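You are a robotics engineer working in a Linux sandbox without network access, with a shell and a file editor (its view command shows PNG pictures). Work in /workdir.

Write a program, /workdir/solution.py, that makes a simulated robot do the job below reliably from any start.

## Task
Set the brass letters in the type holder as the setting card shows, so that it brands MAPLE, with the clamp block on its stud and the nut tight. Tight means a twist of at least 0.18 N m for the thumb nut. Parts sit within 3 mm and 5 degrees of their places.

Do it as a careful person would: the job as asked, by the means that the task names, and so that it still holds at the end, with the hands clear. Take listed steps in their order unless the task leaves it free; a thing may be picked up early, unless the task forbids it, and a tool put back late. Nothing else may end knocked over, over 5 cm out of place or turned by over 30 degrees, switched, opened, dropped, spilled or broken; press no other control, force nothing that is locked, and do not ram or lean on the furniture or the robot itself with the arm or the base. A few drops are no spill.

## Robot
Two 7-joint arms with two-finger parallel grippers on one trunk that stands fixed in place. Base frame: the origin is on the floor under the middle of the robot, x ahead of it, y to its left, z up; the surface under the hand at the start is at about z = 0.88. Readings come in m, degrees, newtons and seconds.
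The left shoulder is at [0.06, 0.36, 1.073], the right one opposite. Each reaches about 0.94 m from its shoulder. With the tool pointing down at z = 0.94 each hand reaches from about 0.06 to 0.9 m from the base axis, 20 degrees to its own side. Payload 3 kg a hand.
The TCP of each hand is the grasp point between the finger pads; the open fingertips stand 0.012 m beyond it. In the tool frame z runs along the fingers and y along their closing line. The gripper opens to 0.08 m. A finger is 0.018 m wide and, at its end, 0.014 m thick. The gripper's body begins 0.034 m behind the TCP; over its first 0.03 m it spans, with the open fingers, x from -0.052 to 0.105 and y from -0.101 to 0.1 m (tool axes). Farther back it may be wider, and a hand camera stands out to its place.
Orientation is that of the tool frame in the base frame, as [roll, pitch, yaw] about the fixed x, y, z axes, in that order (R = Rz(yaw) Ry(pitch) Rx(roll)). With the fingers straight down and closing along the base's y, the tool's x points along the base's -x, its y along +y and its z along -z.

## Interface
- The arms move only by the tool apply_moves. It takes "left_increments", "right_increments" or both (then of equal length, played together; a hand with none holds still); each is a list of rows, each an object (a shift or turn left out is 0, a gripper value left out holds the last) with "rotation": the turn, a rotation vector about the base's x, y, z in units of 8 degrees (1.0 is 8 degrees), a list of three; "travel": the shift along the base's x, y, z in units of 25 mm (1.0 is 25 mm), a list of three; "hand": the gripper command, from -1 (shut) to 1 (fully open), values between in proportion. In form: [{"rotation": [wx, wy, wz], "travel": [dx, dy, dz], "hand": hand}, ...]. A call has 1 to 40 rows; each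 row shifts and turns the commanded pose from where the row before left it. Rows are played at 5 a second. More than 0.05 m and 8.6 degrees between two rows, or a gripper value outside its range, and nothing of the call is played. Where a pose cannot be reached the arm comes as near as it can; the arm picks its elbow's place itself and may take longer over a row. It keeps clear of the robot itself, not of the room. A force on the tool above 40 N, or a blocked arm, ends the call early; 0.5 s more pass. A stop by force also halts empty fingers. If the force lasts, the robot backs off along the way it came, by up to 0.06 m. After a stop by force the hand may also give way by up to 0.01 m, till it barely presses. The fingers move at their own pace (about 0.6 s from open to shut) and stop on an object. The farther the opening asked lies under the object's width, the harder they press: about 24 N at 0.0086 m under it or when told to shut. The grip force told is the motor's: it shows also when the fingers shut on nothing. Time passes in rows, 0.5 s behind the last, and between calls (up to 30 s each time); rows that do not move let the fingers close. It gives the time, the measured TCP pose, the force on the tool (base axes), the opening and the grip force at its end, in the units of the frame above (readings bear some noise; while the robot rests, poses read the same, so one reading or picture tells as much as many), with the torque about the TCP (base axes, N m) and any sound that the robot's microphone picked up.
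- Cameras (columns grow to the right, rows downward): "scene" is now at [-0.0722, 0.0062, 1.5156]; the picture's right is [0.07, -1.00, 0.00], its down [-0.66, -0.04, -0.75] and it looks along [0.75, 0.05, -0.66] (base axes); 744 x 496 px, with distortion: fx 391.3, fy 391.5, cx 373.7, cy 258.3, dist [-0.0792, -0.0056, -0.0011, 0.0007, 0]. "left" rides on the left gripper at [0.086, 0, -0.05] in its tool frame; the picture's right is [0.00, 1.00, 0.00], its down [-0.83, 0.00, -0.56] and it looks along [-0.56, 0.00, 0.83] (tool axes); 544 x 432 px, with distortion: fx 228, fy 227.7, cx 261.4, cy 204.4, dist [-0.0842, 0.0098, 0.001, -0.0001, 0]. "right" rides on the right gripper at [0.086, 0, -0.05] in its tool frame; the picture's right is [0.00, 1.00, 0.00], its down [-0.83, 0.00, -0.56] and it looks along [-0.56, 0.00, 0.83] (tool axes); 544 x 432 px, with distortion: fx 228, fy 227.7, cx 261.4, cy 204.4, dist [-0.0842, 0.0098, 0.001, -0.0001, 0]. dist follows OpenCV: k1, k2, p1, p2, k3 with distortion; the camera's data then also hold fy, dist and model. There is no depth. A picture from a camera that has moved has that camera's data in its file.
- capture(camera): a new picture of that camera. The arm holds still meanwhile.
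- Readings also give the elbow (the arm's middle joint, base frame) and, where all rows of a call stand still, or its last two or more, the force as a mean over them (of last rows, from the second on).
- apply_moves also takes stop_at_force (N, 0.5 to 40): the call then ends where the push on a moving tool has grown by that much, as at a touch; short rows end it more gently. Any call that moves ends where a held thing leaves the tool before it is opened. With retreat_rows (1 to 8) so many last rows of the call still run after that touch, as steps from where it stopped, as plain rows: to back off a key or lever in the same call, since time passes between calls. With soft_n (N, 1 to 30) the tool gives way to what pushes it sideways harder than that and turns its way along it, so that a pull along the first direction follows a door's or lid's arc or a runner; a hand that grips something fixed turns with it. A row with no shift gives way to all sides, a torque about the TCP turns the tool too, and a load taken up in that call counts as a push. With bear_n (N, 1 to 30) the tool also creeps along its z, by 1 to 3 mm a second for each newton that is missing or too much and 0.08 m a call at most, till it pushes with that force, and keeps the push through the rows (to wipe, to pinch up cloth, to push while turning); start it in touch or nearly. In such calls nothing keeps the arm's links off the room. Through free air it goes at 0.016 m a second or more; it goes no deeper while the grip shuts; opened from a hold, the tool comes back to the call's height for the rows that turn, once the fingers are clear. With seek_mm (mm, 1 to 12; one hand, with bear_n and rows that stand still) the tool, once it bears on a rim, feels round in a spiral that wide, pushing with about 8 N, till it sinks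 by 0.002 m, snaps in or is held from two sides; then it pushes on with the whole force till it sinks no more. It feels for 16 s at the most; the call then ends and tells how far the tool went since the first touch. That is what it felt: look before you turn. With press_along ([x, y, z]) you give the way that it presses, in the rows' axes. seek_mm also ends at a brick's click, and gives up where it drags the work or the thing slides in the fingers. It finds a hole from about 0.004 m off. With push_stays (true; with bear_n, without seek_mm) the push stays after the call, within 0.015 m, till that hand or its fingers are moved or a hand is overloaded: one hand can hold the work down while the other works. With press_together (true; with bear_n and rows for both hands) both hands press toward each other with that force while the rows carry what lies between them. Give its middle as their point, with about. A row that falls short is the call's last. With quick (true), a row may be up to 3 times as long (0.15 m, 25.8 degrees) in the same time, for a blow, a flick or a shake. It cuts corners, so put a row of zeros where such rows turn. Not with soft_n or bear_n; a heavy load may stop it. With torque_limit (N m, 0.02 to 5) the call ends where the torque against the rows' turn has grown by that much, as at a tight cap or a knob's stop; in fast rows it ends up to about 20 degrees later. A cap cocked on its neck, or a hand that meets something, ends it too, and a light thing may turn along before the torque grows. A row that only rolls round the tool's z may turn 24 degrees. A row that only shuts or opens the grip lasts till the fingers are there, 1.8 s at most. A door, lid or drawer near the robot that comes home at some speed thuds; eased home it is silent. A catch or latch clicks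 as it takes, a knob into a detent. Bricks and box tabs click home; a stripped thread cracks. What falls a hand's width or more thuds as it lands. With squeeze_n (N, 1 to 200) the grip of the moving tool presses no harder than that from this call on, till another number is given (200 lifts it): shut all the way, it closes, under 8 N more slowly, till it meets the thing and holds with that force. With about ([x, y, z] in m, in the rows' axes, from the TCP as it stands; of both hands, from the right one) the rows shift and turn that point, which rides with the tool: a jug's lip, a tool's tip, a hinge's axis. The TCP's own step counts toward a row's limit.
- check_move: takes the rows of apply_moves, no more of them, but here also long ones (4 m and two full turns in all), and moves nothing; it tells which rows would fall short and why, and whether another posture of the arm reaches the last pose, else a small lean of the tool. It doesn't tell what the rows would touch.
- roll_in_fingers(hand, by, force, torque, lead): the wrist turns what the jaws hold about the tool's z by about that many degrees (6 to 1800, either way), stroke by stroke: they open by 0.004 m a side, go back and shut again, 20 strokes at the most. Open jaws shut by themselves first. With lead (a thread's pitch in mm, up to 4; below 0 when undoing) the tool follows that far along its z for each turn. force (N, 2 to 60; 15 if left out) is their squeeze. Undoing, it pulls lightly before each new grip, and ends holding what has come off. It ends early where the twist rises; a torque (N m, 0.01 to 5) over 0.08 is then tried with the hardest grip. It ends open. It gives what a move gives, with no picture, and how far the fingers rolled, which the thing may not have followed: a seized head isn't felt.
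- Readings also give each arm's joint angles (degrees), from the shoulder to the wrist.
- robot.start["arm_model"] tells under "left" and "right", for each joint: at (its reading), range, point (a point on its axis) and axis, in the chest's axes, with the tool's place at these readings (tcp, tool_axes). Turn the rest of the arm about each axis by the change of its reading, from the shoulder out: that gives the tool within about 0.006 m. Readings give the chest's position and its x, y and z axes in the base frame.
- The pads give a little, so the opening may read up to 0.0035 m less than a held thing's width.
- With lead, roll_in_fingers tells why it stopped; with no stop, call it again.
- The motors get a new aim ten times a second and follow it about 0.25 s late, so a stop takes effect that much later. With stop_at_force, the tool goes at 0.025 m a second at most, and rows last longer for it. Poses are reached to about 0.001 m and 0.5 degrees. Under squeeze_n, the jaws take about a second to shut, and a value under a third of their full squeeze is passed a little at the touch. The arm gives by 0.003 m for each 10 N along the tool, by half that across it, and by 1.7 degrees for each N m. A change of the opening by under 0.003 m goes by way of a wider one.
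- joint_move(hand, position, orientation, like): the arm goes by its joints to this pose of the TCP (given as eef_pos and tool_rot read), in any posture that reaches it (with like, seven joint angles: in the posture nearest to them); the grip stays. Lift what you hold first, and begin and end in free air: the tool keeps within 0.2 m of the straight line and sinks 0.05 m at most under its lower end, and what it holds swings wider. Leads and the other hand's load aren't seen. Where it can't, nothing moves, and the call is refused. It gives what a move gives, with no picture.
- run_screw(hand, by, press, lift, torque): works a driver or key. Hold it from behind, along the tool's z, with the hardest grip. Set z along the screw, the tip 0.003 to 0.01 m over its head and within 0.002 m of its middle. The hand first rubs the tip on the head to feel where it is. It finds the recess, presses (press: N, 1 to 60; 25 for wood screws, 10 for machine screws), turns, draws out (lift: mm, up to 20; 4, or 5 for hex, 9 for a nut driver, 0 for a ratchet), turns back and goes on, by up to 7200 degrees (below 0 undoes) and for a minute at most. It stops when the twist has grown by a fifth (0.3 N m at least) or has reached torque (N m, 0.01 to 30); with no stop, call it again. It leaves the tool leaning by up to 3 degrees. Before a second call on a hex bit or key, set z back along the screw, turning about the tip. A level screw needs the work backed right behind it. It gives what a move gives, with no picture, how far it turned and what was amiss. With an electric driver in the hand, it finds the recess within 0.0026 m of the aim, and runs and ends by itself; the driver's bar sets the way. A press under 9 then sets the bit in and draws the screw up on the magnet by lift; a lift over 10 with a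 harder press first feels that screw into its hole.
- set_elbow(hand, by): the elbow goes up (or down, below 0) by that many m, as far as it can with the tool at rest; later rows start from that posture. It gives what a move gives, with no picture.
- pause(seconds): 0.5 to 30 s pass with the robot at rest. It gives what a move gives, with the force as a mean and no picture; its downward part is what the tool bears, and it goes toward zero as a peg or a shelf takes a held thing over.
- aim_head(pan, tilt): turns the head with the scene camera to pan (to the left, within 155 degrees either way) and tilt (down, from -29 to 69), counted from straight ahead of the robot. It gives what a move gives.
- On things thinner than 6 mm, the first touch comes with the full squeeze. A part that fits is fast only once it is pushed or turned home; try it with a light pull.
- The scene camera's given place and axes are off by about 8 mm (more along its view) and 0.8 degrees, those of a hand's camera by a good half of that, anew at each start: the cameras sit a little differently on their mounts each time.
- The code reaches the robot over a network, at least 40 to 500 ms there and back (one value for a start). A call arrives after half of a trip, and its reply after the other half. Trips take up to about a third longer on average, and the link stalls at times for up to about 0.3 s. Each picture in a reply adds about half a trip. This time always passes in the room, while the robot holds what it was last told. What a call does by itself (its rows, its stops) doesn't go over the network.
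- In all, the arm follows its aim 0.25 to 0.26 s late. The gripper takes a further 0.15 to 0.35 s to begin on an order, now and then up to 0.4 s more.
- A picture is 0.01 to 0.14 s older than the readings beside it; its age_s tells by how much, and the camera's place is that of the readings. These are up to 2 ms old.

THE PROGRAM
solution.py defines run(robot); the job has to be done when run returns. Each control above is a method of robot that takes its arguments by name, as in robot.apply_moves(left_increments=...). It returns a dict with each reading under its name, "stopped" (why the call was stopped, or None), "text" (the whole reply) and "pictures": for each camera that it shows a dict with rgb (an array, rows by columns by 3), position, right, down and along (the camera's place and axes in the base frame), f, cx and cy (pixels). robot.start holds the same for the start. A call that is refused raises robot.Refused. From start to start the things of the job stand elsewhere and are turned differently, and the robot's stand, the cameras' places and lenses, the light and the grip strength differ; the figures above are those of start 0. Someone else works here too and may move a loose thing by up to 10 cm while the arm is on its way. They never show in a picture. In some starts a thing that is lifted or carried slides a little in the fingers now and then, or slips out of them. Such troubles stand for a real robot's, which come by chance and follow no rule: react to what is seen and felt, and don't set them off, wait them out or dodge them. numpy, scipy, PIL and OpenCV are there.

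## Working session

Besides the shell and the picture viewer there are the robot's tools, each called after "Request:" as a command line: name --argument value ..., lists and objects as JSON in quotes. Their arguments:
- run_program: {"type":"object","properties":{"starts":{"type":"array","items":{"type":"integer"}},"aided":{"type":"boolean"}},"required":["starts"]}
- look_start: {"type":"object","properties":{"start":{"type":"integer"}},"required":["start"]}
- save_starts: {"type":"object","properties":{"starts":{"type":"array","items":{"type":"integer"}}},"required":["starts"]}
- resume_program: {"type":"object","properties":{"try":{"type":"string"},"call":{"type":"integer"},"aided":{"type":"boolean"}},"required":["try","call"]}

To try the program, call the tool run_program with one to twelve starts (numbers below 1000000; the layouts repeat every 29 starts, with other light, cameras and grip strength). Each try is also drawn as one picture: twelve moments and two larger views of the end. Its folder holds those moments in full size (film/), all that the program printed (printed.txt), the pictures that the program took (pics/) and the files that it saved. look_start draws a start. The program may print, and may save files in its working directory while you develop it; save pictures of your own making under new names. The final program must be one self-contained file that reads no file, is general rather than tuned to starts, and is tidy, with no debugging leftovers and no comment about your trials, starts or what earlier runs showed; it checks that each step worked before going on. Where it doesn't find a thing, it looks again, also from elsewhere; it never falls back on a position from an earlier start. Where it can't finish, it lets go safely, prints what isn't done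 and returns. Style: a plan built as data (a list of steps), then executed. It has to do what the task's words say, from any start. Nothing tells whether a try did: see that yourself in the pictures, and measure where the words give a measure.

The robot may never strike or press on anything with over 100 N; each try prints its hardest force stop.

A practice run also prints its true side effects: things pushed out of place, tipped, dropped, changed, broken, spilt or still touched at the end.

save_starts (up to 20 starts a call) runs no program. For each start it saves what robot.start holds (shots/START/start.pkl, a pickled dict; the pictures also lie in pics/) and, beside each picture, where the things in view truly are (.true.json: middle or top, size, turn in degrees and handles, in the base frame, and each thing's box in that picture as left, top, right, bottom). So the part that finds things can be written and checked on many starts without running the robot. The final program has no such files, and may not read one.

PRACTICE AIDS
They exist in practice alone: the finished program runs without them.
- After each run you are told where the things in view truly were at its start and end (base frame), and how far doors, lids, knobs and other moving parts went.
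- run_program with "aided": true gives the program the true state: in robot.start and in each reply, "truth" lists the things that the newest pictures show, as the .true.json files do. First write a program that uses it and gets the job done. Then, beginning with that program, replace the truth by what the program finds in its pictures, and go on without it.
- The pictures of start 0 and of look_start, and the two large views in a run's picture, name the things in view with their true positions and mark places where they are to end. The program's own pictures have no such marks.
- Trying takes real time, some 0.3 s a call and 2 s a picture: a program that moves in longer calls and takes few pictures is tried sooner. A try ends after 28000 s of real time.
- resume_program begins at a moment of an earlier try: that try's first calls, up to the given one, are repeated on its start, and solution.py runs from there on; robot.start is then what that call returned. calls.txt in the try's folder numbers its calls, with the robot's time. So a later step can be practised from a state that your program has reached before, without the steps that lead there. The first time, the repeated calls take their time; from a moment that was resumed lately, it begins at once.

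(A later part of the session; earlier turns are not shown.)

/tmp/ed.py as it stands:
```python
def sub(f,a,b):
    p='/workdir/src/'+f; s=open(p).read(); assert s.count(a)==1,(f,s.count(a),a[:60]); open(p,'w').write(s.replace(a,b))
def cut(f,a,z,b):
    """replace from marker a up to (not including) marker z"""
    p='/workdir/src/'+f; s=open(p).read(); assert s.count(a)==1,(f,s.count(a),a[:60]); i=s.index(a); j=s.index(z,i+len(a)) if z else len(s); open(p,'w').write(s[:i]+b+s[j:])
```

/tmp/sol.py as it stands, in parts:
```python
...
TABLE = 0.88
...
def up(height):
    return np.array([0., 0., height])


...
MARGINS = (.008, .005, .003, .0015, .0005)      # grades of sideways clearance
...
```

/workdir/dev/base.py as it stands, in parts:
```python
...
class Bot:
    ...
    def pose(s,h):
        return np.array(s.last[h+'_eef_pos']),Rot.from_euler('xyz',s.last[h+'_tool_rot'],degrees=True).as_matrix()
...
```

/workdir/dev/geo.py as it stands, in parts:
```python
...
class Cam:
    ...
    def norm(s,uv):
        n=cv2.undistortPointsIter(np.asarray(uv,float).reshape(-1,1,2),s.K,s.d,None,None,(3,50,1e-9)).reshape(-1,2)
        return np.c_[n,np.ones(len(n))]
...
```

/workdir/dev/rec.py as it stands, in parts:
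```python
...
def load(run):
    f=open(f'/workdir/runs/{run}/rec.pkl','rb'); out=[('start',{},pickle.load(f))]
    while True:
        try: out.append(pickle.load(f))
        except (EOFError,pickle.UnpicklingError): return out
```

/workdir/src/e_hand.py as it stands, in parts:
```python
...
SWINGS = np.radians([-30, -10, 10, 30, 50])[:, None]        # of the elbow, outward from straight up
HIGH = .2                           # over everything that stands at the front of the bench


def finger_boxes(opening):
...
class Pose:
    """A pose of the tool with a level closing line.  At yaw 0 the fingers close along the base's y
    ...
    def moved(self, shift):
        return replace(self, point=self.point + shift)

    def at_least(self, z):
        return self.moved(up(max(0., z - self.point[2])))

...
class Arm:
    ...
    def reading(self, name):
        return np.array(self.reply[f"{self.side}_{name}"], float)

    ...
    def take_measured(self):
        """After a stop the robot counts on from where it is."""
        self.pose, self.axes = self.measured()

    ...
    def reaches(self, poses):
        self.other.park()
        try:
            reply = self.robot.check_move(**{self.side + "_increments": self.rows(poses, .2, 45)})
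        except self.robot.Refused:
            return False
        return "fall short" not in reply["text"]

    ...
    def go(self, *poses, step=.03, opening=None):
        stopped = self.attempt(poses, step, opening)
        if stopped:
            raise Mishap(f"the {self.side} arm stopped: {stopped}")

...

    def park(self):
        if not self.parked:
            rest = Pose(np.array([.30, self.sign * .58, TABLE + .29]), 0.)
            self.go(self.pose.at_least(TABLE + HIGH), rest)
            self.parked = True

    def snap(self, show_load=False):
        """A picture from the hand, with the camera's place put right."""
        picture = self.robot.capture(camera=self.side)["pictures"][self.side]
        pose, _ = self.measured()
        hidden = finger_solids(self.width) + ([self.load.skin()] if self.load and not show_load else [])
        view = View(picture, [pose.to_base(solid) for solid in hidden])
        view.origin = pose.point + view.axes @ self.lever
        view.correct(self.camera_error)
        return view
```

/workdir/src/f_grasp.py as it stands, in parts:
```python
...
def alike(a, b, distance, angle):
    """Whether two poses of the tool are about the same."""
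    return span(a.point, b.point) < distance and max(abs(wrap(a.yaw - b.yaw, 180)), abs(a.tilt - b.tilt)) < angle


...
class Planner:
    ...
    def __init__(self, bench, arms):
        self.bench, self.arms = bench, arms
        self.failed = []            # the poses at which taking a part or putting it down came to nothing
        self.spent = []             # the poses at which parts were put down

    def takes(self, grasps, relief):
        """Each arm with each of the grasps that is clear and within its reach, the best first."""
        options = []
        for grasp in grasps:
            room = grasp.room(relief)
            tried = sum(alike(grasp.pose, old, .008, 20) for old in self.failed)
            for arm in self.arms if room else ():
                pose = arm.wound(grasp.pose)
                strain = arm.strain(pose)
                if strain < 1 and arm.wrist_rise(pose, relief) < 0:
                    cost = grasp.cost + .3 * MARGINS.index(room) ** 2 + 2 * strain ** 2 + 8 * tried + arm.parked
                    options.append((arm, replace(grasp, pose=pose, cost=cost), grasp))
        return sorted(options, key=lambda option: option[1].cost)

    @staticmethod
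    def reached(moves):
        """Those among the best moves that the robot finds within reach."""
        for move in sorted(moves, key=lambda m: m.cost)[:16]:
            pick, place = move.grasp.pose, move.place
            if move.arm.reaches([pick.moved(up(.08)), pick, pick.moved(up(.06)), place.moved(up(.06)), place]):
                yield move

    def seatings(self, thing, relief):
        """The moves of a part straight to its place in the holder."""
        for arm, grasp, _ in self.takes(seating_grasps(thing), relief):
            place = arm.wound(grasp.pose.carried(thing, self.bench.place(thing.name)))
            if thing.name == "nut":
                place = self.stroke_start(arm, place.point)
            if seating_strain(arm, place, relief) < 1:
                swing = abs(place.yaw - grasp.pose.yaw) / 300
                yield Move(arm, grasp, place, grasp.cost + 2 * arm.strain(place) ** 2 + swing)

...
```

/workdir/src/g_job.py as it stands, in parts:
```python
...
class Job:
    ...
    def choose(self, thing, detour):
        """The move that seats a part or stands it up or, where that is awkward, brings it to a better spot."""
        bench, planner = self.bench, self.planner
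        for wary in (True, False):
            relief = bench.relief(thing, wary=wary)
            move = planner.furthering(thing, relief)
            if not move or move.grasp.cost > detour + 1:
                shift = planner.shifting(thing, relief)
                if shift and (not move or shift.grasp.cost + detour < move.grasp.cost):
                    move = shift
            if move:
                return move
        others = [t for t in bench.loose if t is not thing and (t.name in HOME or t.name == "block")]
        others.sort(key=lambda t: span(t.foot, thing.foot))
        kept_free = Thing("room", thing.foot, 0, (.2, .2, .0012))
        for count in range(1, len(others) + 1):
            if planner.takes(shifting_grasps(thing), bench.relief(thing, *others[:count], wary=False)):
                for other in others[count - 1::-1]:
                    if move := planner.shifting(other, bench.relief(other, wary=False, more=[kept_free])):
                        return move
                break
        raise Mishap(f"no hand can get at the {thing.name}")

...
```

```bash
cd /workdir; sed -n 503,516p runs/025_start38/trace.txt | cut -c1-330; grep -n "map_fix" runs/025_start38/trace.txt | cut -c1-400; grep -n "choose" runs/022_start9/trace.txt | tail -8 | cut -c1-250; cat dev/rec.py; cat dev/load.py; cat /tmp/t22.py | head -40
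```

```text
341  645 > choose clamp[0.4721, -0.1744, 0.88] -108.0 s0.89/0.24 2.5000
342  645    check left left hand would fall short: row 3, 4, 5 (row 3: joint 1 at its end (1 is at the shoulder); short by 0.031 m and 14.0 degrees; another posture of the a
343  645    check left left hand would fall short: row 3, 4, 5, 6, 7, 8 (row 3: joint 1 at its end (1 is at the shoulder); short by 0.031 m and 14.0 degrees; another posture
344  645    check left left hand would fall short: row 3, 4, 5, 6, 7 (row 3: joint 1 at its end (1 is at the shoulder); short by 0.031 m and 14.0 degrees; another posture of
345  645    check left left hand would fall short: row 3, 4, 5, 6 (row 3: joint 1 at its end (1 is at the shoulder); short by 0.031 m and 14.0 degrees; another posture of th
346  645    check left left hand would fall short: row 3, 4, 5 (row 3: joint 1 at its end (1 is at the shoulder); short by 0.031 m and 14.0 degrees; another posture of the a
347  645    check left left hand would fall short: row 3, 4, 5, 6, 7, 8 (row 3: joint 1 at its end (1 is at the shoulder); short by 0.031 m and 14.0 degrees; another posture
348  645    check left left hand would fall short: row 3, 4, 5, 6, 7 (row 3: joint 1 at its end (1 is at the shoulder); short by 0.031 m and 14.0 degrees; another posture of
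349  645    check left left hand would fall short: row 3, 4, 5, 6 (row 3: joint 1 at its end (1 is at the shoulder); short by 0.031 m and 14.0 degrees; another posture of th
350  645    check left left hand would fall short: row 3, 4, 5, 6, 7, 8 (row 3: joint 1 at its end (1 is at the shoulder); short by 0.023 m and 16.0 degrees; another posture
351  645    check left left hand would fall short: row 3, 4, 5, 6, 7, 8 (row 3: joint 1 at its end (1 is at the shoulder); short by 0.023 m and 16.0 degrees; another posture
352  645    check left left hand would fall short: row 3, 4, 5, 6, 7, 8 (row 3: joint 1 at its end (1 is at the shoulder); short by 0.023 m and 16.0 degrees; another posture
353  645    check left left hand would fall short: row 3, 4, 5, 6, 7, 8 (row 3: joint 1 at its end (1 is at the shoulder); short by 0.023 m and 16.0 degrees; another posture
353  645 ! choose no hand can get at the clamp
43: 38   72 > map_fixtures [view, view, view, view, view, view, view, view, view, view]
44: 38   72 < map_fixtures [holder[0.5048, 0.02, 0.88] -90.0 s0.70/0.17, board[0.6206, -0.0155, 0.88] -89.9 s0.57/0.22, card[0.5076, 0.2621, 0.88] -106.5 s0.72/0.35, vice[0.494, -0.3028, 0.88] -89.7 s0.35/0.29, scale[0.8381, -0.1025, 0.88] -92.5 s0.32/0.72]
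651:442  888 > choose M[0.6189, 0.0305, 0.888] -119.1 s0.93/0.14 4.5000
653:443  888 < choose <left M[0.6189, 0.0305, 0.888] -119.1 s0.93/0.14 P[0.6189, 0.0305, 0.914] -119 0 o0.034 -> P[0.506, 0.0133, 0.928] -90 0 c0.1 seat>
697:471  944 > choose clamp[0.4719, -0.1746, 0.88] -108.2 s0.90/0.24 2.5000
700:473  944 < choose <left clamp[0.4719, -0.1746, 0.88] -108.2 s0.90/0.24 P[0.4706, -0.1785, 0.8999] -108 -15 o0.034 -> P[0.49, -0.1231, 0.8999] -140 -15 c4.4 shift>
730:493  984 > choose clamp[0.4921, -0.1205, 0.88] -139.6 s0.86/0.16 4.5000
732:494  984 < choose <left clamp[0.4921, -0.1205, 0.88] -139.6 s0.86/0.16 P[0.4905, -0.1218, 0.898] -140 0 o0.034 -> P[0.5055, -0.0257, 0.92] -90 0 c0.5 seat>
772:518 1027 > choose nut[0.5441, -0.153, 0.88] -1.5 s0.82/0.17 2.5000
774:519 1027 < choose <left nut[0.5441, -0.153, 0.88] -1.5 s0.82/0.17 P[0.5441, -0.153, 0.895] -121 0 o0.038 -> P[0.5058, -0.0331, 0.929] -120 0 c0.2 seat>
import pickle
def load(run):
    f=open(f'/workdir/runs/{run}/rec.pkl','rb'); out=[('start',{},pickle.load(f))]
    while True:
        try: out.append(pickle.load(f))
        except (EOFError,pickle.UnpicklingError): return out
import sys,pickle,numpy as np,cv2,glob,time
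sys.path.insert(0,'/workdir/dev')
import data
def src(upto='z'):
    return ''.join(open(f).read() for f in sorted(glob.glob('/workdir/src/*.py')) if f.split('/')[-1][0]<=upto)
def module(upto='z'):
    import types; m=types.ModuleType('sol'); sys.modules['sol']=m; open('/tmp/sol.py','w').write(src(upto)); exec(compile(src(upto),'/tmp/sol.py','exec'),m.__dict__); return m
def view(S,l):
    hid=[]
    if l['cam']!='scene' and hasattr(S,'finger_solids'):
        p,R=data.tool(l); hid=[s@R.T+p for s in S.finger_solids(l['read'][l['cam']+'_gripper_width'])]
    v=S.View(l['pic'],hid)
    if 'c' in l: v.origin=l['c'].p; v.axes=l['c'].R
    return v
def sheet(ims,cols,out='/workdir/v/a.png',k=1):
    h=max(i.shape[0] for i in ims); w=max(i.shape[1] for i in ims)
    ims=[np.pad(i if i.ndim==3 else np.dstack([i]*3),((0,h-i.shape[0]),(0,w-i.shape[1]),(0,0))) for i in ims]
    while len(ims)%cols: ims.append(ims[0]*0)
    o=np.vstack([np.hstack(ims[i:i+cols]) for i in range(0,len(ims),cols)]).astype(np.uint8)
    cv2.imwrite(out,cv2.resize(o,None,fx=k,fy=k,interpolation=cv2.INTER_AREA if k<1 else cv2.INTER_CUBIC)[...,::-1])
def cueim(v):
    c=v.cues; o=np.zeros(v.rgb.shape,np.float32)
    for k,col in dict(brass=(255,220,0),dark=(0,160,0),wood=(200,0,0),blue=(0,0,255),steel=(0,255,255),bare=(90,90,90)).items(): o+=c[k][...,None]*col
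    return o.clip(0,255)*(0.4+0.6*v.open[...,None])
import sys; sys.path.insert(0,'dev')
import load, views, numpy as np, cv2
S=load.module()
def crop(run,calls,name,half=.025):
    R=views.Run(S,run); ims=[]
    for c in calls:
        c=R.captures(0,c)[-1]; v=R.view(c); t=R.truth(c).get(name)
        if not t: continue
        p=np.array(t['centre']); u=v.project(p); r=int(half/np.linalg.norm(p-v.origin)*228)+1
        im=cv2.getRectSubPix(v.rgb,(2*r,2*r),tuple(map(float,u))); im=cv2.resize(im,(240,240),interpolation=cv2.INTER_CUBIC)
        cv2.putText(im,f"{c} t{t.get('tilt')}",(3,14),0,.45,(255,0,0),1); ims.append(im)
    return ims
if __name__=='__main__':
    ims=[]
    for a in sys.argv[2:]:
        run,lo,hi=a.split(':'); ims+=crop(run,views.Run(S,run).captures(int(lo),int(hi)),sys.argv[1],.025 if 'clamp' not in sys.argv[1] else .035)
    load.sheet(ims,6)
```

```bash
cd /workdir; python - <<'E'
import sys; sys.path.insert(0,'dev')
import rec
R=rec.load('025_start38')
for c in (341,342,350): 
    print(c,R[c][0],R[c][2]['text'][:900] if R[c][0]=='check_move' else R[c][2].get('left_joint angles'))
for c in range(335,341): print(R[c][0], R[c][2].get('left_joint angles'),R[c][2].get('left_elbow'),R[c][2].get('left_eef_pos'),R[c][2].get('left_tool_rot'))
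print(R[0][2]['arm_model']['left'])
R=rec.load('022_start9')
for c in range(470,484): print(c,R[c][0], R[c][2].get('left_joint angles'),R[c][2].get('left_elbow'),R[c][2].get('left_eef_pos'),R[c][2].get('left_tool_rot'), R[c][2]['text'][:300] if R[c][0]=='check_move' else '')
E
ls runs/025_start38 runs/025_start38/film | head -40
```

```text
341 capture None
342 check_move left hand would fall short: row 3, 4, 5 (row 3: joint 1 at its end (1 is at the shoulder); short by 0.031 m and 14.0 degrees; another posture of the arm reaches the last pose)
350 check_move left hand would fall short: row 3, 4, 5, 6, 7, 8 (row 3: joint 1 at its end (1 is at the shoulder); short by 0.023 m and 16.0 degrees; another posture of the arm reaches the last pose)
apply_moves [145.7, -54.5, -98.4, 119.2, -61.1, 67.0, -13.8] [0.3233, 0.443, 1.2481] [0.5049, 0.0143, 0.9284] [179.7, 0.1, 90.0]
apply_moves [145.7, -54.5, -98.4, 119.2, -61.1, 67.0, -13.8] [0.3233, 0.443, 1.2481] [0.5049, 0.0143, 0.9284] [179.7, 0.2, 90.0]
apply_moves [144.2, -53.2, -95.0, 118.3, -57.9, 69.7, -15.2] [0.3159, 0.446, 1.2544] [0.5041, 0.014, 0.9581] [-179.8, 0.2, 89.9]
check_move None None None None
apply_moves [144.1, -53.0, -94.7, 118.2, -57.7, 69.9, -15.3] [0.318, 0.4442, 1.257] [0.5042, 0.0138, 0.9605] [-179.8, 0.2, 89.9]
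apply_moves [144.9, -38.1, -103.5, 112.8, -42.1, 63.9, 59.5] [0.2807, 0.4154, 1.3119] [0.5609, 0.0475, 0.9899] [180.0, 0.2, -179.9]
{'at': [7.09, -19.9, 7.71, 122.96, 2.69, 76.79, 13.72], 'range': [[-164.0, 164.0], [-99.0, 99.0], [-164.0, 164.0], [6.0, 174.0], [-164.0, 164.0], [-33.0, 179.0], [-209.0, 119.0]], 'point': [[0.06, 0.36, 0.0], [0.06, 0.36, 0.0], [-0.0467, 0.3733, 0.2971], [0.0282, 0.3528, 0.325], [0.4087, 0.2558, 0.3174], [0.4087, 0.2558, 0.3174], [0.4942, 0.2349, 0.2104]], 'axis': [[0.0, 0.0, -1.0], [0.1234, 0.9924, 0.0], [0.3378, -0.042, -0.9403], [0.2476, 0.9678, 0.0457], [-0.9457, 0.2311, 0.2285], [0.2374, 0.9714, -0.0001], [0.0, 0.0, 1.0]], 'slides': [False, False, False, False, False, False, False], 'tcp': [0.4942, 0.2349, 0.1104], 'tool_axes': [[-1.0, 0.0002, 0.0], [0.0002, 1.0, 0.0], [0.0, 0.0, -1.0]]}
470 apply_moves [18.8, 12.9, 13.9, 114.6, -3.9, 53.2, 34.5] [0.1895, 0.293, 1.3632] [0.5619, 0.0458, 0.9905] [179.8, -0.2, 179.9] 
471 capture None None None None 
472 check_move None None None None every row is in reach
473 check_move None None None None every row is in reach
474 check_move None None None None every row is in reach
475 apply_moves [17.4, 31.7, 37.0, 104.0, -8.4, 41.9, -53.5] [0.2588, 0.2457, 1.3072] [0.469, -0.1787, 0.9451] [179.9, 15.1, 71.8] 
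476 capture None None None None 
477 apply_moves [18.7, 34.9, 35.4, 104.6, -10.1, 38.4, -53.0] [0.2685, 0.2407, 1.2959] [0.4694, -0.1785, 0.9109] [179.9, 15.1, 71.8] 
478 apply_moves [18.6, 34.9, 35.3, 104.5, -10.1, 38.5, -53.1] [0.2705, 0.2376, 1.2911] [0.4703, -0.1782, 0.9109] [179.9, 15.1, 71.8] 
479 apply_moves [19.0, 36.0, 34.8, 104.6, -10.7, 37.4, -53.0] [0.2739, 0.2379, 1.2895] [0.4708, -0.1781, 0.9001] [179.9, 15.1, 71.8] 
480 apply_moves [19.0, 36.0, 34.8, 104.5, -10.7, 37.4, -53.0] [0.2739, 0.2379, 1.2895] [0.4708, -0.1781, 0.9001] [179.9, 15.1, 71.8] 
481 apply_moves [17.9, 33.3, 36.2, 104.0, -9.2, 40.5, -53.4] [0.2647, 0.2404, 1.3014] [0.4714, -0.1786, 0.9295] [179.9, 15.1, 71.8] 
482 check_move None None None None every row is in reach
483 apply_moves [16.9, 30.7, 37.6, 103.5, -7.8, 43.4, -53.7] [0.2564, 0.2455, 1.3135] [0.4701, -0.1784, 0.9579] [179.9, 15.1, 71.8] 
runs/025_start38:
calls.txt
film
film.png
pics
printed.txt
rec.pkl
solution.py
trace.txt

runs/025_start38/film:
00_0s.png
01_25s.png
02_56s.png
03_109s.png
04_139s.png
05_183s.png
06_252s.png
07_334s.png
08_420s.png
09_530s.png
10_657s.png
11_807s.png
```

```bash
cd /workdir; python - <<'E'
import sys,glob,os; sys.path.insert(0,'dev')
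import rec, numpy as np
for d in sorted(glob.glob('runs/02*_start*')):
    run=os.path.basename(d)
    if not os.path.exists(d+'/rec.pkl'): continue
    R=rec.load(run); o=[]
    for side in ('left','right'):
        J=np.array([r[2][side+'_joint angles'] for r in R if isinstance(r[2],dict) and side+'_joint angles' in r[2]])
        o.append(f"{side[0]} j1 {J[:,0].min():.0f}..{J[:,0].max():.0f} j2 {J[:,1].min():.0f}..{J[:,1].max():.0f} j3 {J[:,2].min():.0f}..{J[:,2].max():.0f} j5 {J[:,4].min():.0f}..{J[:,4].max():.0f}")
    fs=[r[2]['text'] for r in R if r[0]=='check_move' and isinstance(r[2],dict) and 'fall short' in r[2]['text']]
    print(run,*o,'short',len(fs),'other posture',sum('another posture' in t for t in fs))
R=rec.load('025_start38'); last=None
for i,r in enumerate(R):
    if isinstance(r[2],dict) and 'left_joint angles' in r[2]:
        J=np.array(r[2]['left_joint angles'])
        if last is None or abs(J[0]-last[0])>12: print(i,J,r[2]['left_eef_pos'],r[2]['left_tool_rot'],r[2]['left_elbow']); last=J
E
```

```text
020_start0 l j1 -36..54 j2 -48..50 j3 -23..41 j5 -136..17 r j1 -28..23 j2 -48..20 j3 -25..25 j5 -19..-1 short 0 other posture 0
020_start1 l j1 -33..26 j2 -49..31 j3 -25..31 j5 -19..-0 r j1 -13..59 j2 -48..41 j3 -24..36 j5 -64..14 short 0 other posture 0
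020_start3 l j1 -36..16 j2 -46..23 j3 -20..29 j5 -15..0 r j1 -6..42 j2 -50..47 j3 -28..34 j5 -38..7 short 0 other posture 0
021_start11 l j1 -26..153 j2 -79..64 j3 -104..32 j5 -65..37 r j1 -145..34 j2 -47..76 j3 -22..137 j5 -74..57 short 2 other posture 2
021_start15 l j1 -20..28 j2 -50..42 j3 -28..55 j5 -29..1 r j1 -138..44 j2 -54..85 j3 -23..137 j5 -49..32 short 0 other posture 0
021_start17 l j1 -146..25 j2 -48..74 j3 -24..141 j5 -43..34 r j1 -146..10 j2 -46..74 j3 -18..137 j5 -45..9 short 0 other posture 0
021_start18 l j1 -58..11 j2 -45..15 j3 -21..57 j5 -22..20 r j1 12..51 j2 -58..26 j3 -37..10 j5 -31..-0 short 0 other posture 0
021_start2 l j1 -44..28 j2 -50..75 j3 -27..80 j5 -63..0 r j1 -22..27 j2 -51..51 j3 -29..30 j5 -48..7 short 0 other posture 0
021_start4 l j1 -31..32 j2 -53..61 j3 -32..32 j5 -26..16 r j1 -78..29 j2 -49..62 j3 -23..70 j5 -73..32 short 0 other posture 0
021_start8 l j1 -30..48 j2 -48..52 j3 -34..24 j5 -18..16 r j1 -44..16 j2 -47..37 j3 -22..36 j5 -22..1 short 8 other posture 8
021_start9 l j1 -29..164 j2 -83..50 j3 -106..34 j5 -94..26 r j1 -73..28 j2 -49..48 j3 -26..76 j5 -37..24 short 367 other posture 367
022_start11 l j1 -26..54 j2 -52..51 j3 -31..23 j5 -24..21 r j1 -38..33 j2 -47..61 j3 -22..45 j5 -54..50 short 2 other posture 2
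022_start17 l j1 -35..25 j2 -48..54 j3 -24..32 j5 -25..26 r j1 -131..40 j2 -60..65 j3 -18..141 j5 -71..61 short 5 other posture 5
022_start33 l j1 -43..28 j2 -51..38 j3 -29..33 j5 -22..10 r j1 -68..35 j2 -47..46 j3 -23..51 j5 -98..15 short 0 other posture 0
022_start47 l j1 -40..43 j2 -46..21 j3 -56..18 j5 -22..27 r j1 6..49 j2 -55..21 j3 -34..8 j5 -27..0 short 0 other posture 0
022_start8 l j1 -29..96 j2 -59..69 j3 -150..23 j5 -32..69 r j1 -45..33 j2 -48..58 j3 -24..40 j5 -56..3 short 5 other posture 5
022_start9 l j1 -29..50 j2 -48..44 j3 -23..49 j5 -28..44 r j1 -12..35 j2 -52..45 j3 -31..41 j5 -103..2 short 0 other posture 0
024_start10 l j1 -24..19 j2 -47..24 j3 -22..46 j5 -17..2 r j1 -22..27 j2 -50..22 j3 -27..38 j5 -20..3 short 0 other posture 0
024_start16 l j1 -42..27 j2 -47..53 j3 -22..33 j5 -24..-0 r j1 -43..27 j2 -47..40 j3 -21..40 j5 -44..0 short 0 other posture 0
025_start16 l j1 -60..16 j2 -47..61 j3 -22..88 j5 -60..-0 r j1 -14..27 j2 -47..41 j3 -22..38 j5 -24..-0 short 0 other posture 0
025_start33 l j1 -42..64 j2 -72..68 j3 -48..33 j5 -42..42 r j1 -62..49 j2 -47..63 j3 -27..70 j5 -68..41 short 2 other posture 2
025_start38 l j1 -29..164 j2 -84..36 j3 -119..24 j5 -140..3 r j1 -12..64 j2 -70..43 j3 -47..38 j5 -40..22 short 131 other posture 131
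025_start47 l j1 -46..22 j2 -46..25 j3 -34..37 j5 -27..54 r j1 6..50 j2 -55..21 j3 -34..8 j5 -27..-0 short 0 other posture 0
025_start8 l j1 -29..96 j2 -61..69 j3 -151..23 j5 -33..67 r j1 -52..33 j2 -47..59 j3 -22..43 j5 -27..46 short 7 other posture 7
0 [  7.1 -19.9   7.7 123.    2.7  76.8  13.7] [0.4942, 0.2347, 1.1835] [-180.0, 0.0, 180.0] [0.0269, 0.3538, 1.3989]
1 [-10.1 -47.7 -23.7 142.1 -17.4  83.5 -24.5] [0.2991, 0.5814, 1.169] [-180.0, 0.0, 180.0] [-0.1289, 0.3642, 1.3428]
5 [ 11.3   3.   14.3 110.7  -0.8  66.4  25.9] [0.5762, 0.115, 1.0998] [-180.0, 0.0, 180.0] [0.1512, 0.3172, 1.3836]
17 [-28.7 -43.8 -10.5 142.5  -7.3  80.9 -35.4] [0.299, 0.581, 1.1701] [-179.9, 0.1, 179.7] [-0.0886, 0.2986, 1.356]
43 [  11.9   19.4    1.8  110.8   -0.7   50.  -131.1] [0.6597, 0.2147, 0.9524] [-179.9, 0.1, 34.8] [0.2386, 0.3172, 1.3443]
51 [ 32.7  29.9  11.6  97.4  -7.   53.4 -93.3] [0.5531, -0.0954, 0.936] [-179.9, 0.1, 39.8] [0.2425, 0.2231, 1.307]
60 [  8.6 -56.1 -34.4 141.  -28.2  89.8 -12.3] [0.2984, 0.5784, 1.1709] [179.8, 0.1, 179.9] [-0.1557, 0.4419, 1.307]
113 [ 163.8  -57.6 -118.    78.   -37.3   81.3 -121. ] [0.6701, 0.0532, 0.9417] [179.8, 15.1, 14.2] [0.3577, 0.3679, 1.209]
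162 [ 44.8 -83.6 -43.7 136.4 -48.7 114.4  13.8] [0.3006, 0.5811, 1.1694] [-179.8, 0.1, -179.6] [-0.1186, 0.6183, 1.1698]
229 [ 145.5  -46.6 -113.3  101.1  -47.3   65.2   81. ] [0.6676, 0.1412, 0.9515] [-179.7, 0.1, -146.5] [0.3114, 0.4397, 1.2661]
257 [ 162.5  -62.4 -104.3   86.6  -61.1   79.1  -34. ] [0.6407, -0.0159, 0.9601] [180.0, -0.1, 83.2] [0.3604, 0.3717, 1.2035]
266 [139.5 -54.6 -91.4 120.2 -59.1  72.1 -16. ] [0.5059, 0.0365, 0.9693] [179.9, -0.1, 89.8] [0.3105, 0.4664, 1.2519]
294 [ 151.7  -52.4 -108.9  103.9  -56.4   93.8   -3.9] [0.5654, 0.1395, 0.9118] [-179.7, -27.2, 114.1] [0.3342, 0.4159, 1.2432]
309 [128.4 -65.  -93.7 109.5 -67.2  78.4 -94.1] [0.6377, 0.1932, 0.9508] [179.8, 0.0, 31.0] [0.3054, 0.5354, 1.2029]
320 [143.5 -53.2 -93.4 117.8 -57.9  71.4 -15.1] [0.5055, 0.0155, 0.9697] [179.8, -0.1, 90.1] [0.313, 0.4473, 1.2583]
462 [ 45.3 -84.1 -43.1 136.5 -48.6 115.1  14. ] [0.2988, 0.5789, 1.1708] [-179.9, 0.0, -180.0] [-0.1177, 0.6207, 1.1666]
```

```bash
cd /workdir; cat /tmp/ed.py; python - <<'E'
import sys,glob,os; sys.path.insert(0,'dev')
import rec, numpy as np
for run in ('025_start38','025_start8','025_start16','025_start47','025_start33'):
    R=rec.load(run)
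    for side,s in (('left',1),('right',-1)):
        seen=[]
        for r in R:
            if isinstance(r[2],dict) and side+'_joint angles' in r[2] and np.linalg.norm(np.array(r[2][side+'_eef_pos'])-[.3,s*.58,1.17])<.006:
                J=np.round(r[2][side+'_joint angles']).astype(int).tolist()
                if not seen or np.abs(np.array(J)-seen[-1]).max()>10: seen.append(J)
        print(run,side,seen)
E
```

```text
def sub(f,a,b):
    p='/workdir/src/'+f; s=open(p).read(); assert s.count(a)==1,(f,s.count(a),a[:60]); open(p,'w').write(s.replace(a,b))
def cut(f,a,z,b):
    """replace from marker a up to (not including) marker z"""
    p='/workdir/src/'+f; s=open(p).read(); assert s.count(a)==1,(f,s.count(a),a[:60]); i=s.index(a); j=s.index(z,i+len(a)) if z else len(s); open(p,'w').write(s[:i]+b+s[j:])
025_start38 left [[-10, -48, -24, 142, -17, 84, -24], [-29, -44, -10, 142, -7, 81, -35], [9, -56, -34, 141, -28, 90, -12], [45, -84, -44, 136, -49, 114, 14]]
025_start38 right [[-7, -49, -26, 142, -19, 84, -22], [11, -57, -36, 140, -30, 90, -11], [29, -70, -42, 139, -40, 101, 2]]
025_start8 left [[-9, -48, -24, 142, -18, 84, -24], [-29, -43, -10, 142, -7, 81, -35], [16, -61, -38, 140, -33, 93, -7], [96, 52, -151, 142, 22, 86, -66]]
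025_start8 right [[-12, -47, -22, 142, -16, 83, -25], [-45, -43, 1, 143, 1, 80, -44]]
025_start16 left [[-12, -47, -22, 142, -16, 83, -26], [-33, -43, -7, 143, -5, 80, -38]]
025_start16 right [[-14, -47, -21, 142, -15, 83, -26]]
025_start47 left [[-26, -44, -12, 142, -9, 81, -33]]
025_start47 right [[7, -55, -34, 141, -27, 89, -14]]
025_start33 left [[-14, -47, -21, 142, -15, 83, -26], [-42, -43, 0, 143, 0, 80, -42], [-1, -52, -29, 142, -23, 86, -19], [32, -72, -43, 138, -42, 103, 4]]
025_start33 right [[-11, -47, -23, 142, -17, 83, -25], [-62, -44, 14, 143, 10, 81, -53], [-45, -43, 2, 142, 1, 81, -44], [-61, -45, 14, 142, 10, 82, -53]]
```

```bash
cd /workdir; cp -r src /tmp/src_before_posture; python - <<'E'
import sys; sys.path.insert(0,'/tmp')
from ed import *
sub('e_hand.py','''HIGH = .2                           # over everything that stands at the front of the bench
''','''HIGH = .2                           # over everything that stands at the front of the bench
AT_REST = [-25, -44, -12, 142, -9, 81, -33]                 # the joints of a parked arm with its elbow up
''')
cut('e_hand.py','    def park(self):','    def snap(','''    def park(self):
        """Go to the side, and there bring the elbow up again if it has strayed."""
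        if not self.parked:
            rest = Pose(np.array([.30, self.sign * .58, TABLE + .29]), 0.)
            self.go(self.pose.at_least(TABLE + HIGH), rest)
            self.parked = True
            if abs(self.reading("joint angles") - AT_REST).max() > 45:
                self.reply = self.robot.joint_move(hand=self.side, position=rest.point.tolist(),
                                                   orientation=[180, 0, 180], like=AT_REST)
                self.take_measured()

    def unwind(self):
        """Start afresh from the side if the shoulder has wound itself up."""
        if abs(self.reading("joint angles")[:3]).max() > 90:
            self.park()

''')
sub('g_job.py','''        bench, planner = self.bench, self.planner
        for wary in (True, False):
''','''        bench, planner = self.bench, self.planner
        for arm in self.arms:
            arm.unwind()
        for wary in (True, False):
''')
sub('f_grasp.py','''        self.spent = []             # the poses at which parts were put down
''','''        self.spent = []             # the poses at which parts were put down
        self.beyond = {arm: [] for arm in arms}         # the grasps of moves that proved to be out of reach
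''')
sub('f_grasp.py','''                    cost = grasp.cost + .3 * MARGINS.index(room) ** 2 + 2 * strain ** 2 + 8 * tried + arm.parked
''','''                    cost = (grasp.cost + .3 * MARGINS.index(room) ** 2 + 2 * strain ** 2 + 8 * tried + arm.parked
                            + sum(alike(pose, old, .008, 20) for old in self.beyond[arm]) / 4)
''')
cut('f_grasp.py','    @staticmethod\n    def reached','    def seatings','''    def reached(self, moves):
        """Those among the best moves that the robot finds within reach."""
        for move in sorted(moves, key=lambda m: m.cost)[:16]:
            pick, place = move.grasp.pose, move.place
            if move.arm.reaches([pick.moved(up(.08)), pick, pick.moved(up(.06)), place.moved(up(.06)), place]):
                yield move
            else:
                self.beyond[move.arm].append(pick)

''')
E
./mk.sh; python /tmp/t8.py 0 9 8 4 2>&1 | tail
```

```text
2049 solution.py
9 E:l3 E:r1 L:l2B L:r4B(-15>57) L:r1 M:r2B(-15>-15) M:l1 clamp:l5(-15>-15) clamp:r1 46 s
8 E:l4 E:l2 L:r2B(-27>-27) L:r1 A:r2(15>15) A:r1 14 s
4 E:r3(27>27) E:r4B(-25>55) E:r2 L:l4(15>15) L:r2 P:l5(15>15) P:l2 M:r3(-25>55) M:r1 clamp:r1(15>15) clamp:r1 35 s
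```

Request:
run_program --starts '[38,40,46]' --aided true

```text
start 38: the program ran to its end; ended at 1023 s after 511 calls; force stops 0; side effects: none; picture: runs/026_start38/film.png
truly, at the start (base frame, m): letter e type middle [0.662, 0.214, 0.893], turned -146.0 degrees; letter l type middle [0.666, 0.051, 0.887], turned -168.0 degrees; letter p type middle [0.664, 0.14, 0.893], turned 32.0 degrees; letter a type middle [0.642, -0.017, 0.901], turned -96.0 degrees; letter m type middle [0.565, 0.141, 0.893], turned -155.0 degrees; clamp block middle [0.471, -0.175, 0.886], turned -108.0 degrees; thumb nut middle [0.544, -0.153, 0.887], turned 90.0 degrees; setting card middle [0.507, 0.261, 0.922], turned -107.0 degrees; letter s type middle [0.62, -0.063, 0.901], turned -88.0 degrees; vice jaw middle [0.44, -0.3, 0.95], slid to 0.0 (shut 0.0, open 0.08); bench scale tare button middle [0.734, -0.155, 0.899], slid to -0.0 (shut 0.0, open 0.002); letter h type middle [0.62, 0.081, 0.901], turned -92.0 degrees; type holder middle [0.505, 0.02, 0.903], turned -90.0 degrees; type board middle [0.62, -0.015, 0.884], turned -90.0 degrees; pasteboard care card middle [0.705, -0.3, 0.88], turned -86.0 degrees; rubber stamp middle [0.83, -0.25, 0.919], turned -90.0 degrees
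truly, at the end (base frame, m): letter e type middle [0.505, 0.087, 0.915], turned -90.0 degrees; letter l type middle [0.505, 0.071, 0.915], turned -90.0 degrees; letter p type middle [0.505, 0.055, 0.915], turned -90.0 degrees; letter a type middle [0.505, 0.037, 0.915], turned -90.0 degrees; letter m type middle [0.505, 0.015, 0.915], turned -90.0 degrees; clamp block middle [0.506, -0.021, 0.908], turned -90.0 degrees; thumb nut middle [0.506, -0.031, 0.921], turned 118.0 degrees; vice screw bar middle [0.365, -0.3, 0.926], turned to 0.0 degrees (shut 0.0, open 200.0); vice jaw middle [0.44, -0.3, 0.95], slid to 0.0 (shut 0.0, open 0.08)
truly, parts that move: vice jaw slides from 0 (shut) to 80 (open) mm: 0 at the start, 0 to 0 on the way, 0 at the end; bench scale tare button slides from 0 (shut) to 2 (open) mm: -0 at the start, -0 to -0 on the way, -0 at the end; vice screw bar turns from 0 (shut) to 200 (open) degrees: 0 at the start, 0 to 0 on the way, 0 at the end; wax drawer slides from 0 (shut) to 330 (open) mm: 0 at the start, 0 to 0 on the way, 0 at the end; abrasives drawer slides from 0 (shut) to 330 (open) mm: 0 at the start, 0 to 0 on the way, 0 at the end
Hitch: the E is not where it was.
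Done.
nut yaw 27 -76 !216 !213 !209 !209 !209 208
last seen E[1,0,0] L[1,0,0] P[1,0,0] A[0,0,0] M[1,0,0] clamp[0,1,0] nut[1,1,0]
calls 511 clock 1023 cpu 138

start 40: the program ran to its end; ended at 420 s after 212 calls; force stops 0; side effects: none; picture: runs/026_start40/film.png
truly, at the start (base frame, m): letter e type middle [0.674, -0.023, 0.893], turned -139.0 degrees; letter l type middle [0.772, -0.011, 0.887], turned 12.0 degrees; letter p type middle [0.631, -0.155, 0.893], turned -52.0 degrees; letter a type middle [0.573, -0.159, 0.893], turned 76.0 degrees; letter m type middle [0.766, 0.023, 0.893], turned -159.0 degrees; clamp block middle [0.6, -0.103, 0.886], turned -36.0 degrees; thumb nut middle [0.664, -0.1, 0.887], turned -166.0 degrees; vice jaw middle [0.54, -0.3, 0.95], slid to 0.0 (shut 0.0, open 0.08); vice screw bar middle [0.465, -0.3, 0.926], turned to 0.0 degrees (shut 0.0, open 200.0); setting card middle [0.626, 0.221, 0.922], turned -97.0 degrees; letter h type middle [0.72, 0.081, 0.901], turned -92.0 degrees; type holder middle [0.605, 0.02, 0.903], turned -90.0 degrees; bare ash butter board middle [0.865, 0.245, 0.886], turned 0.0 degrees; type board middle [0.72, -0.015, 0.884], turned -90.0 degrees; letter s type middle [0.72, -0.063, 0.901], turned -88.0 degrees; finished stirring paddle middle [0.93, 0.129, 0.886], turned 0.0 degrees
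truly, at the end (base frame, m): letter e type middle [0.605, 0.084, 0.915], turned -90.0 degrees; letter l type middle [0.772, -0.011, 0.887], turned 12.0 degrees; letter p type middle [0.631, -0.155, 0.893], turned -52.0 degrees; letter a type middle [0.573, -0.159, 0.893], turned 76.0 degrees; letter m type middle [0.766, 0.023, 0.893], turned -159.0 degrees; clamp block middle [0.6, -0.103, 0.886], turned -36.0 degrees; thumb nut middle [0.664, -0.1, 0.887], turned -166.0 degrees; vice screw bar middle [0.465, -0.3, 0.926], turned to 0.0 degrees (shut 0.0, open 200.0); vice jaw middle [0.54, -0.3, 0.95], slid to 0.0 (shut 0.0, open 0.08)
truly, parts that move: vice jaw slides from 0 (shut) to 80 (open) mm: 0 at the start, 0 to 0 on the way, 0 at the end; vice screw bar turns from 0 (shut) to 200 (open) degrees: 0 at the start, 0 to 0 on the way, 0 at the end; abrasives drawer slides from 0 (shut) to 330 (open) mm: 0 at the start, 0 to 0 on the way, 0 at the end; bench scale tare button slides from 0 (shut) to 2 (open) mm: -0 at the start, -0 to -0 on the way, -0 at the end; wax drawer slides from 0 (shut) to 330 (open) mm: 0 at the start, 0 to 0 on the way, 0 at the end
Hitch: the right arm stopped: right hand out of reach, approached as far as the arm can: row 5 (row 5: the arm is stretched; short by 0.018 m and 0.0 degrees).
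Hitch: the right arm stopped: right hand out of reach, approached as far as the arm can: row 5 (row 5: the arm is stretched; short by 0.009 m and 0.0 degrees).
Hitch: the right arm stopped: right hand out of reach, approached as far as the arm can: row 5 (row 5: the arm is stretched; short by 0.013 m and 0.0 degrees).
Hitch: the right arm stopped: right hand out of reach, approached as far as the arm can: row 5 (row 5: the arm is stretched; short by 0.017 m and 0.0 degrees).
Hitch: the right arm stopped: right hand out of reach, approached as far as the arm can: row 5 (row 5: the arm is stretched; short by 0.016 m and 0.0 degrees).
Hitch: the right arm stopped: right hand out of reach, approached as far as the arm can: row 5 (row 5: the arm is stretched; short by 0.02 m and 0.0 degrees).
Hitch: the right arm stopped: right hand out of reach, approached as far as the arm can: row 5 (row 5: the arm is stretched; short by 0.017 m and 0.0 degrees).
Hitch: the right arm stopped: right hand out of reach, approached as far as the arm can: row 5 (row 5: the arm is stretched; short by 0.016 m and 0.0 degrees).
Not done: set the letter L; check the letter L; set the letter P; check the letter P; set the letter A; check the letter A; set the letter M; check the letter M; put the clamp block on its stud; check the clamp block; start the nut on the stud; tighten the nut; look the work over.
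nut yaw 0
last seen E[1,0,0] L[80,167,-22] P[208,26,-22] A[193,-32,-22] M[-10,161,-22] clamp[79,-5,-22] nut[66,59,-34]
calls 212 clock 420 cpu 100

start 46: the program ran to its end; ended at 1250 s after 592 calls; force stops 0; side effects: none; picture: runs/026_start46/film.png
truly, at the start (base frame, m): letter e type middle [0.768, -0.109, 0.893], turned -83.0 degrees; letter l type middle [0.768, 0.028, 0.887], turned 137.0 degrees; letter p type middle [0.762, -0.176, 0.893], turned -173.0 degrees; letter a type middle [0.575, 0.036, 0.893], turned 128.0 degrees; letter m type middle [0.657, -0.194, 0.893], turned 179.0 degrees; clamp block middle [0.599, -0.206, 0.886], turned -5.0 degrees; thumb nut middle [0.594, -0.254, 0.887], turned 104.0 degrees; vice screw bar middle [0.465, -0.4, 0.926], turned to 0.0 degrees (shut 0.0, open 200.0); vice jaw middle [0.539, -0.4, 0.95], slid to 0.0 (shut 0.0, open 0.08); type holder middle [0.605, -0.08, 0.903], turned -90.0 degrees; setting card middle [0.645, 0.148, 0.922], turned -97.0 degrees; letter h type middle [0.72, -0.019, 0.901], turned -92.0 degrees; type board middle [0.72, -0.115, 0.884], turned -90.0 degrees; letter s type middle [0.72, -0.163, 0.901], turned -88.0 degrees
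truly, at the end (base frame, m): letter e type middle [0.605, -0.015, 0.915], turned -91.0 degrees; letter l type middle [0.605, -0.031, 0.915], turned -91.0 degrees; letter p type middle [0.605, -0.047, 0.915], turned -91.0 degrees; letter a type middle [0.605, -0.065, 0.915], turned -91.0 degrees; letter m type middle [0.605, -0.087, 0.915], turned -91.0 degrees; clamp block middle [0.604, -0.123, 0.908], turned -91.0 degrees; thumb nut middle [0.604, -0.133, 0.921], turned -50.0 degrees; vice screw bar middle [0.465, -0.4, 0.926], turned to 0.0 degrees (shut 0.0, open 200.0); vice jaw middle [0.539, -0.4, 0.95], slid to 0.0 (shut 0.0, open 0.08)
truly, parts that move: vice screw bar turns from 0 (shut) to 200 (open) degrees: 0 at the start, 0 to 0 on the way, 0 at the end; vice jaw slides from 0 (shut) to 80 (open) mm: 0 at the start, 0 to 0 on the way, 0 at the end; bench scale tare button slides from 0 (shut) to 2 (open) mm: -0 at the start, -0 to -0 on the way, -0 at the end; wax drawer slides from 0 (shut) to 330 (open) mm: 0 at the start, 0 to 0 on the way, 0 at the end; abrasives drawer slides from 0 (shut) to 330 (open) mm: 0 at the start, 0 to 0 on the way, 0 at the end
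Hitch: the E has left the fingers.
Hitch: the right arm stopped: stopped in row 1 (right hand): the held thing left the tool; the commanded pose is now the measured one.
Hitch: the fingers did not get hold of the P.
Done.
nut yaw 27 125 !54 !53 !45 !41 !41 !41
last seen E[0,0,0] L[1,0,0] P[1,0,0] A[0,1,0] M[1,1,0] clamp[0,1,0] nut[0,1,0]
calls 592 clock 1250 cpu 138
```

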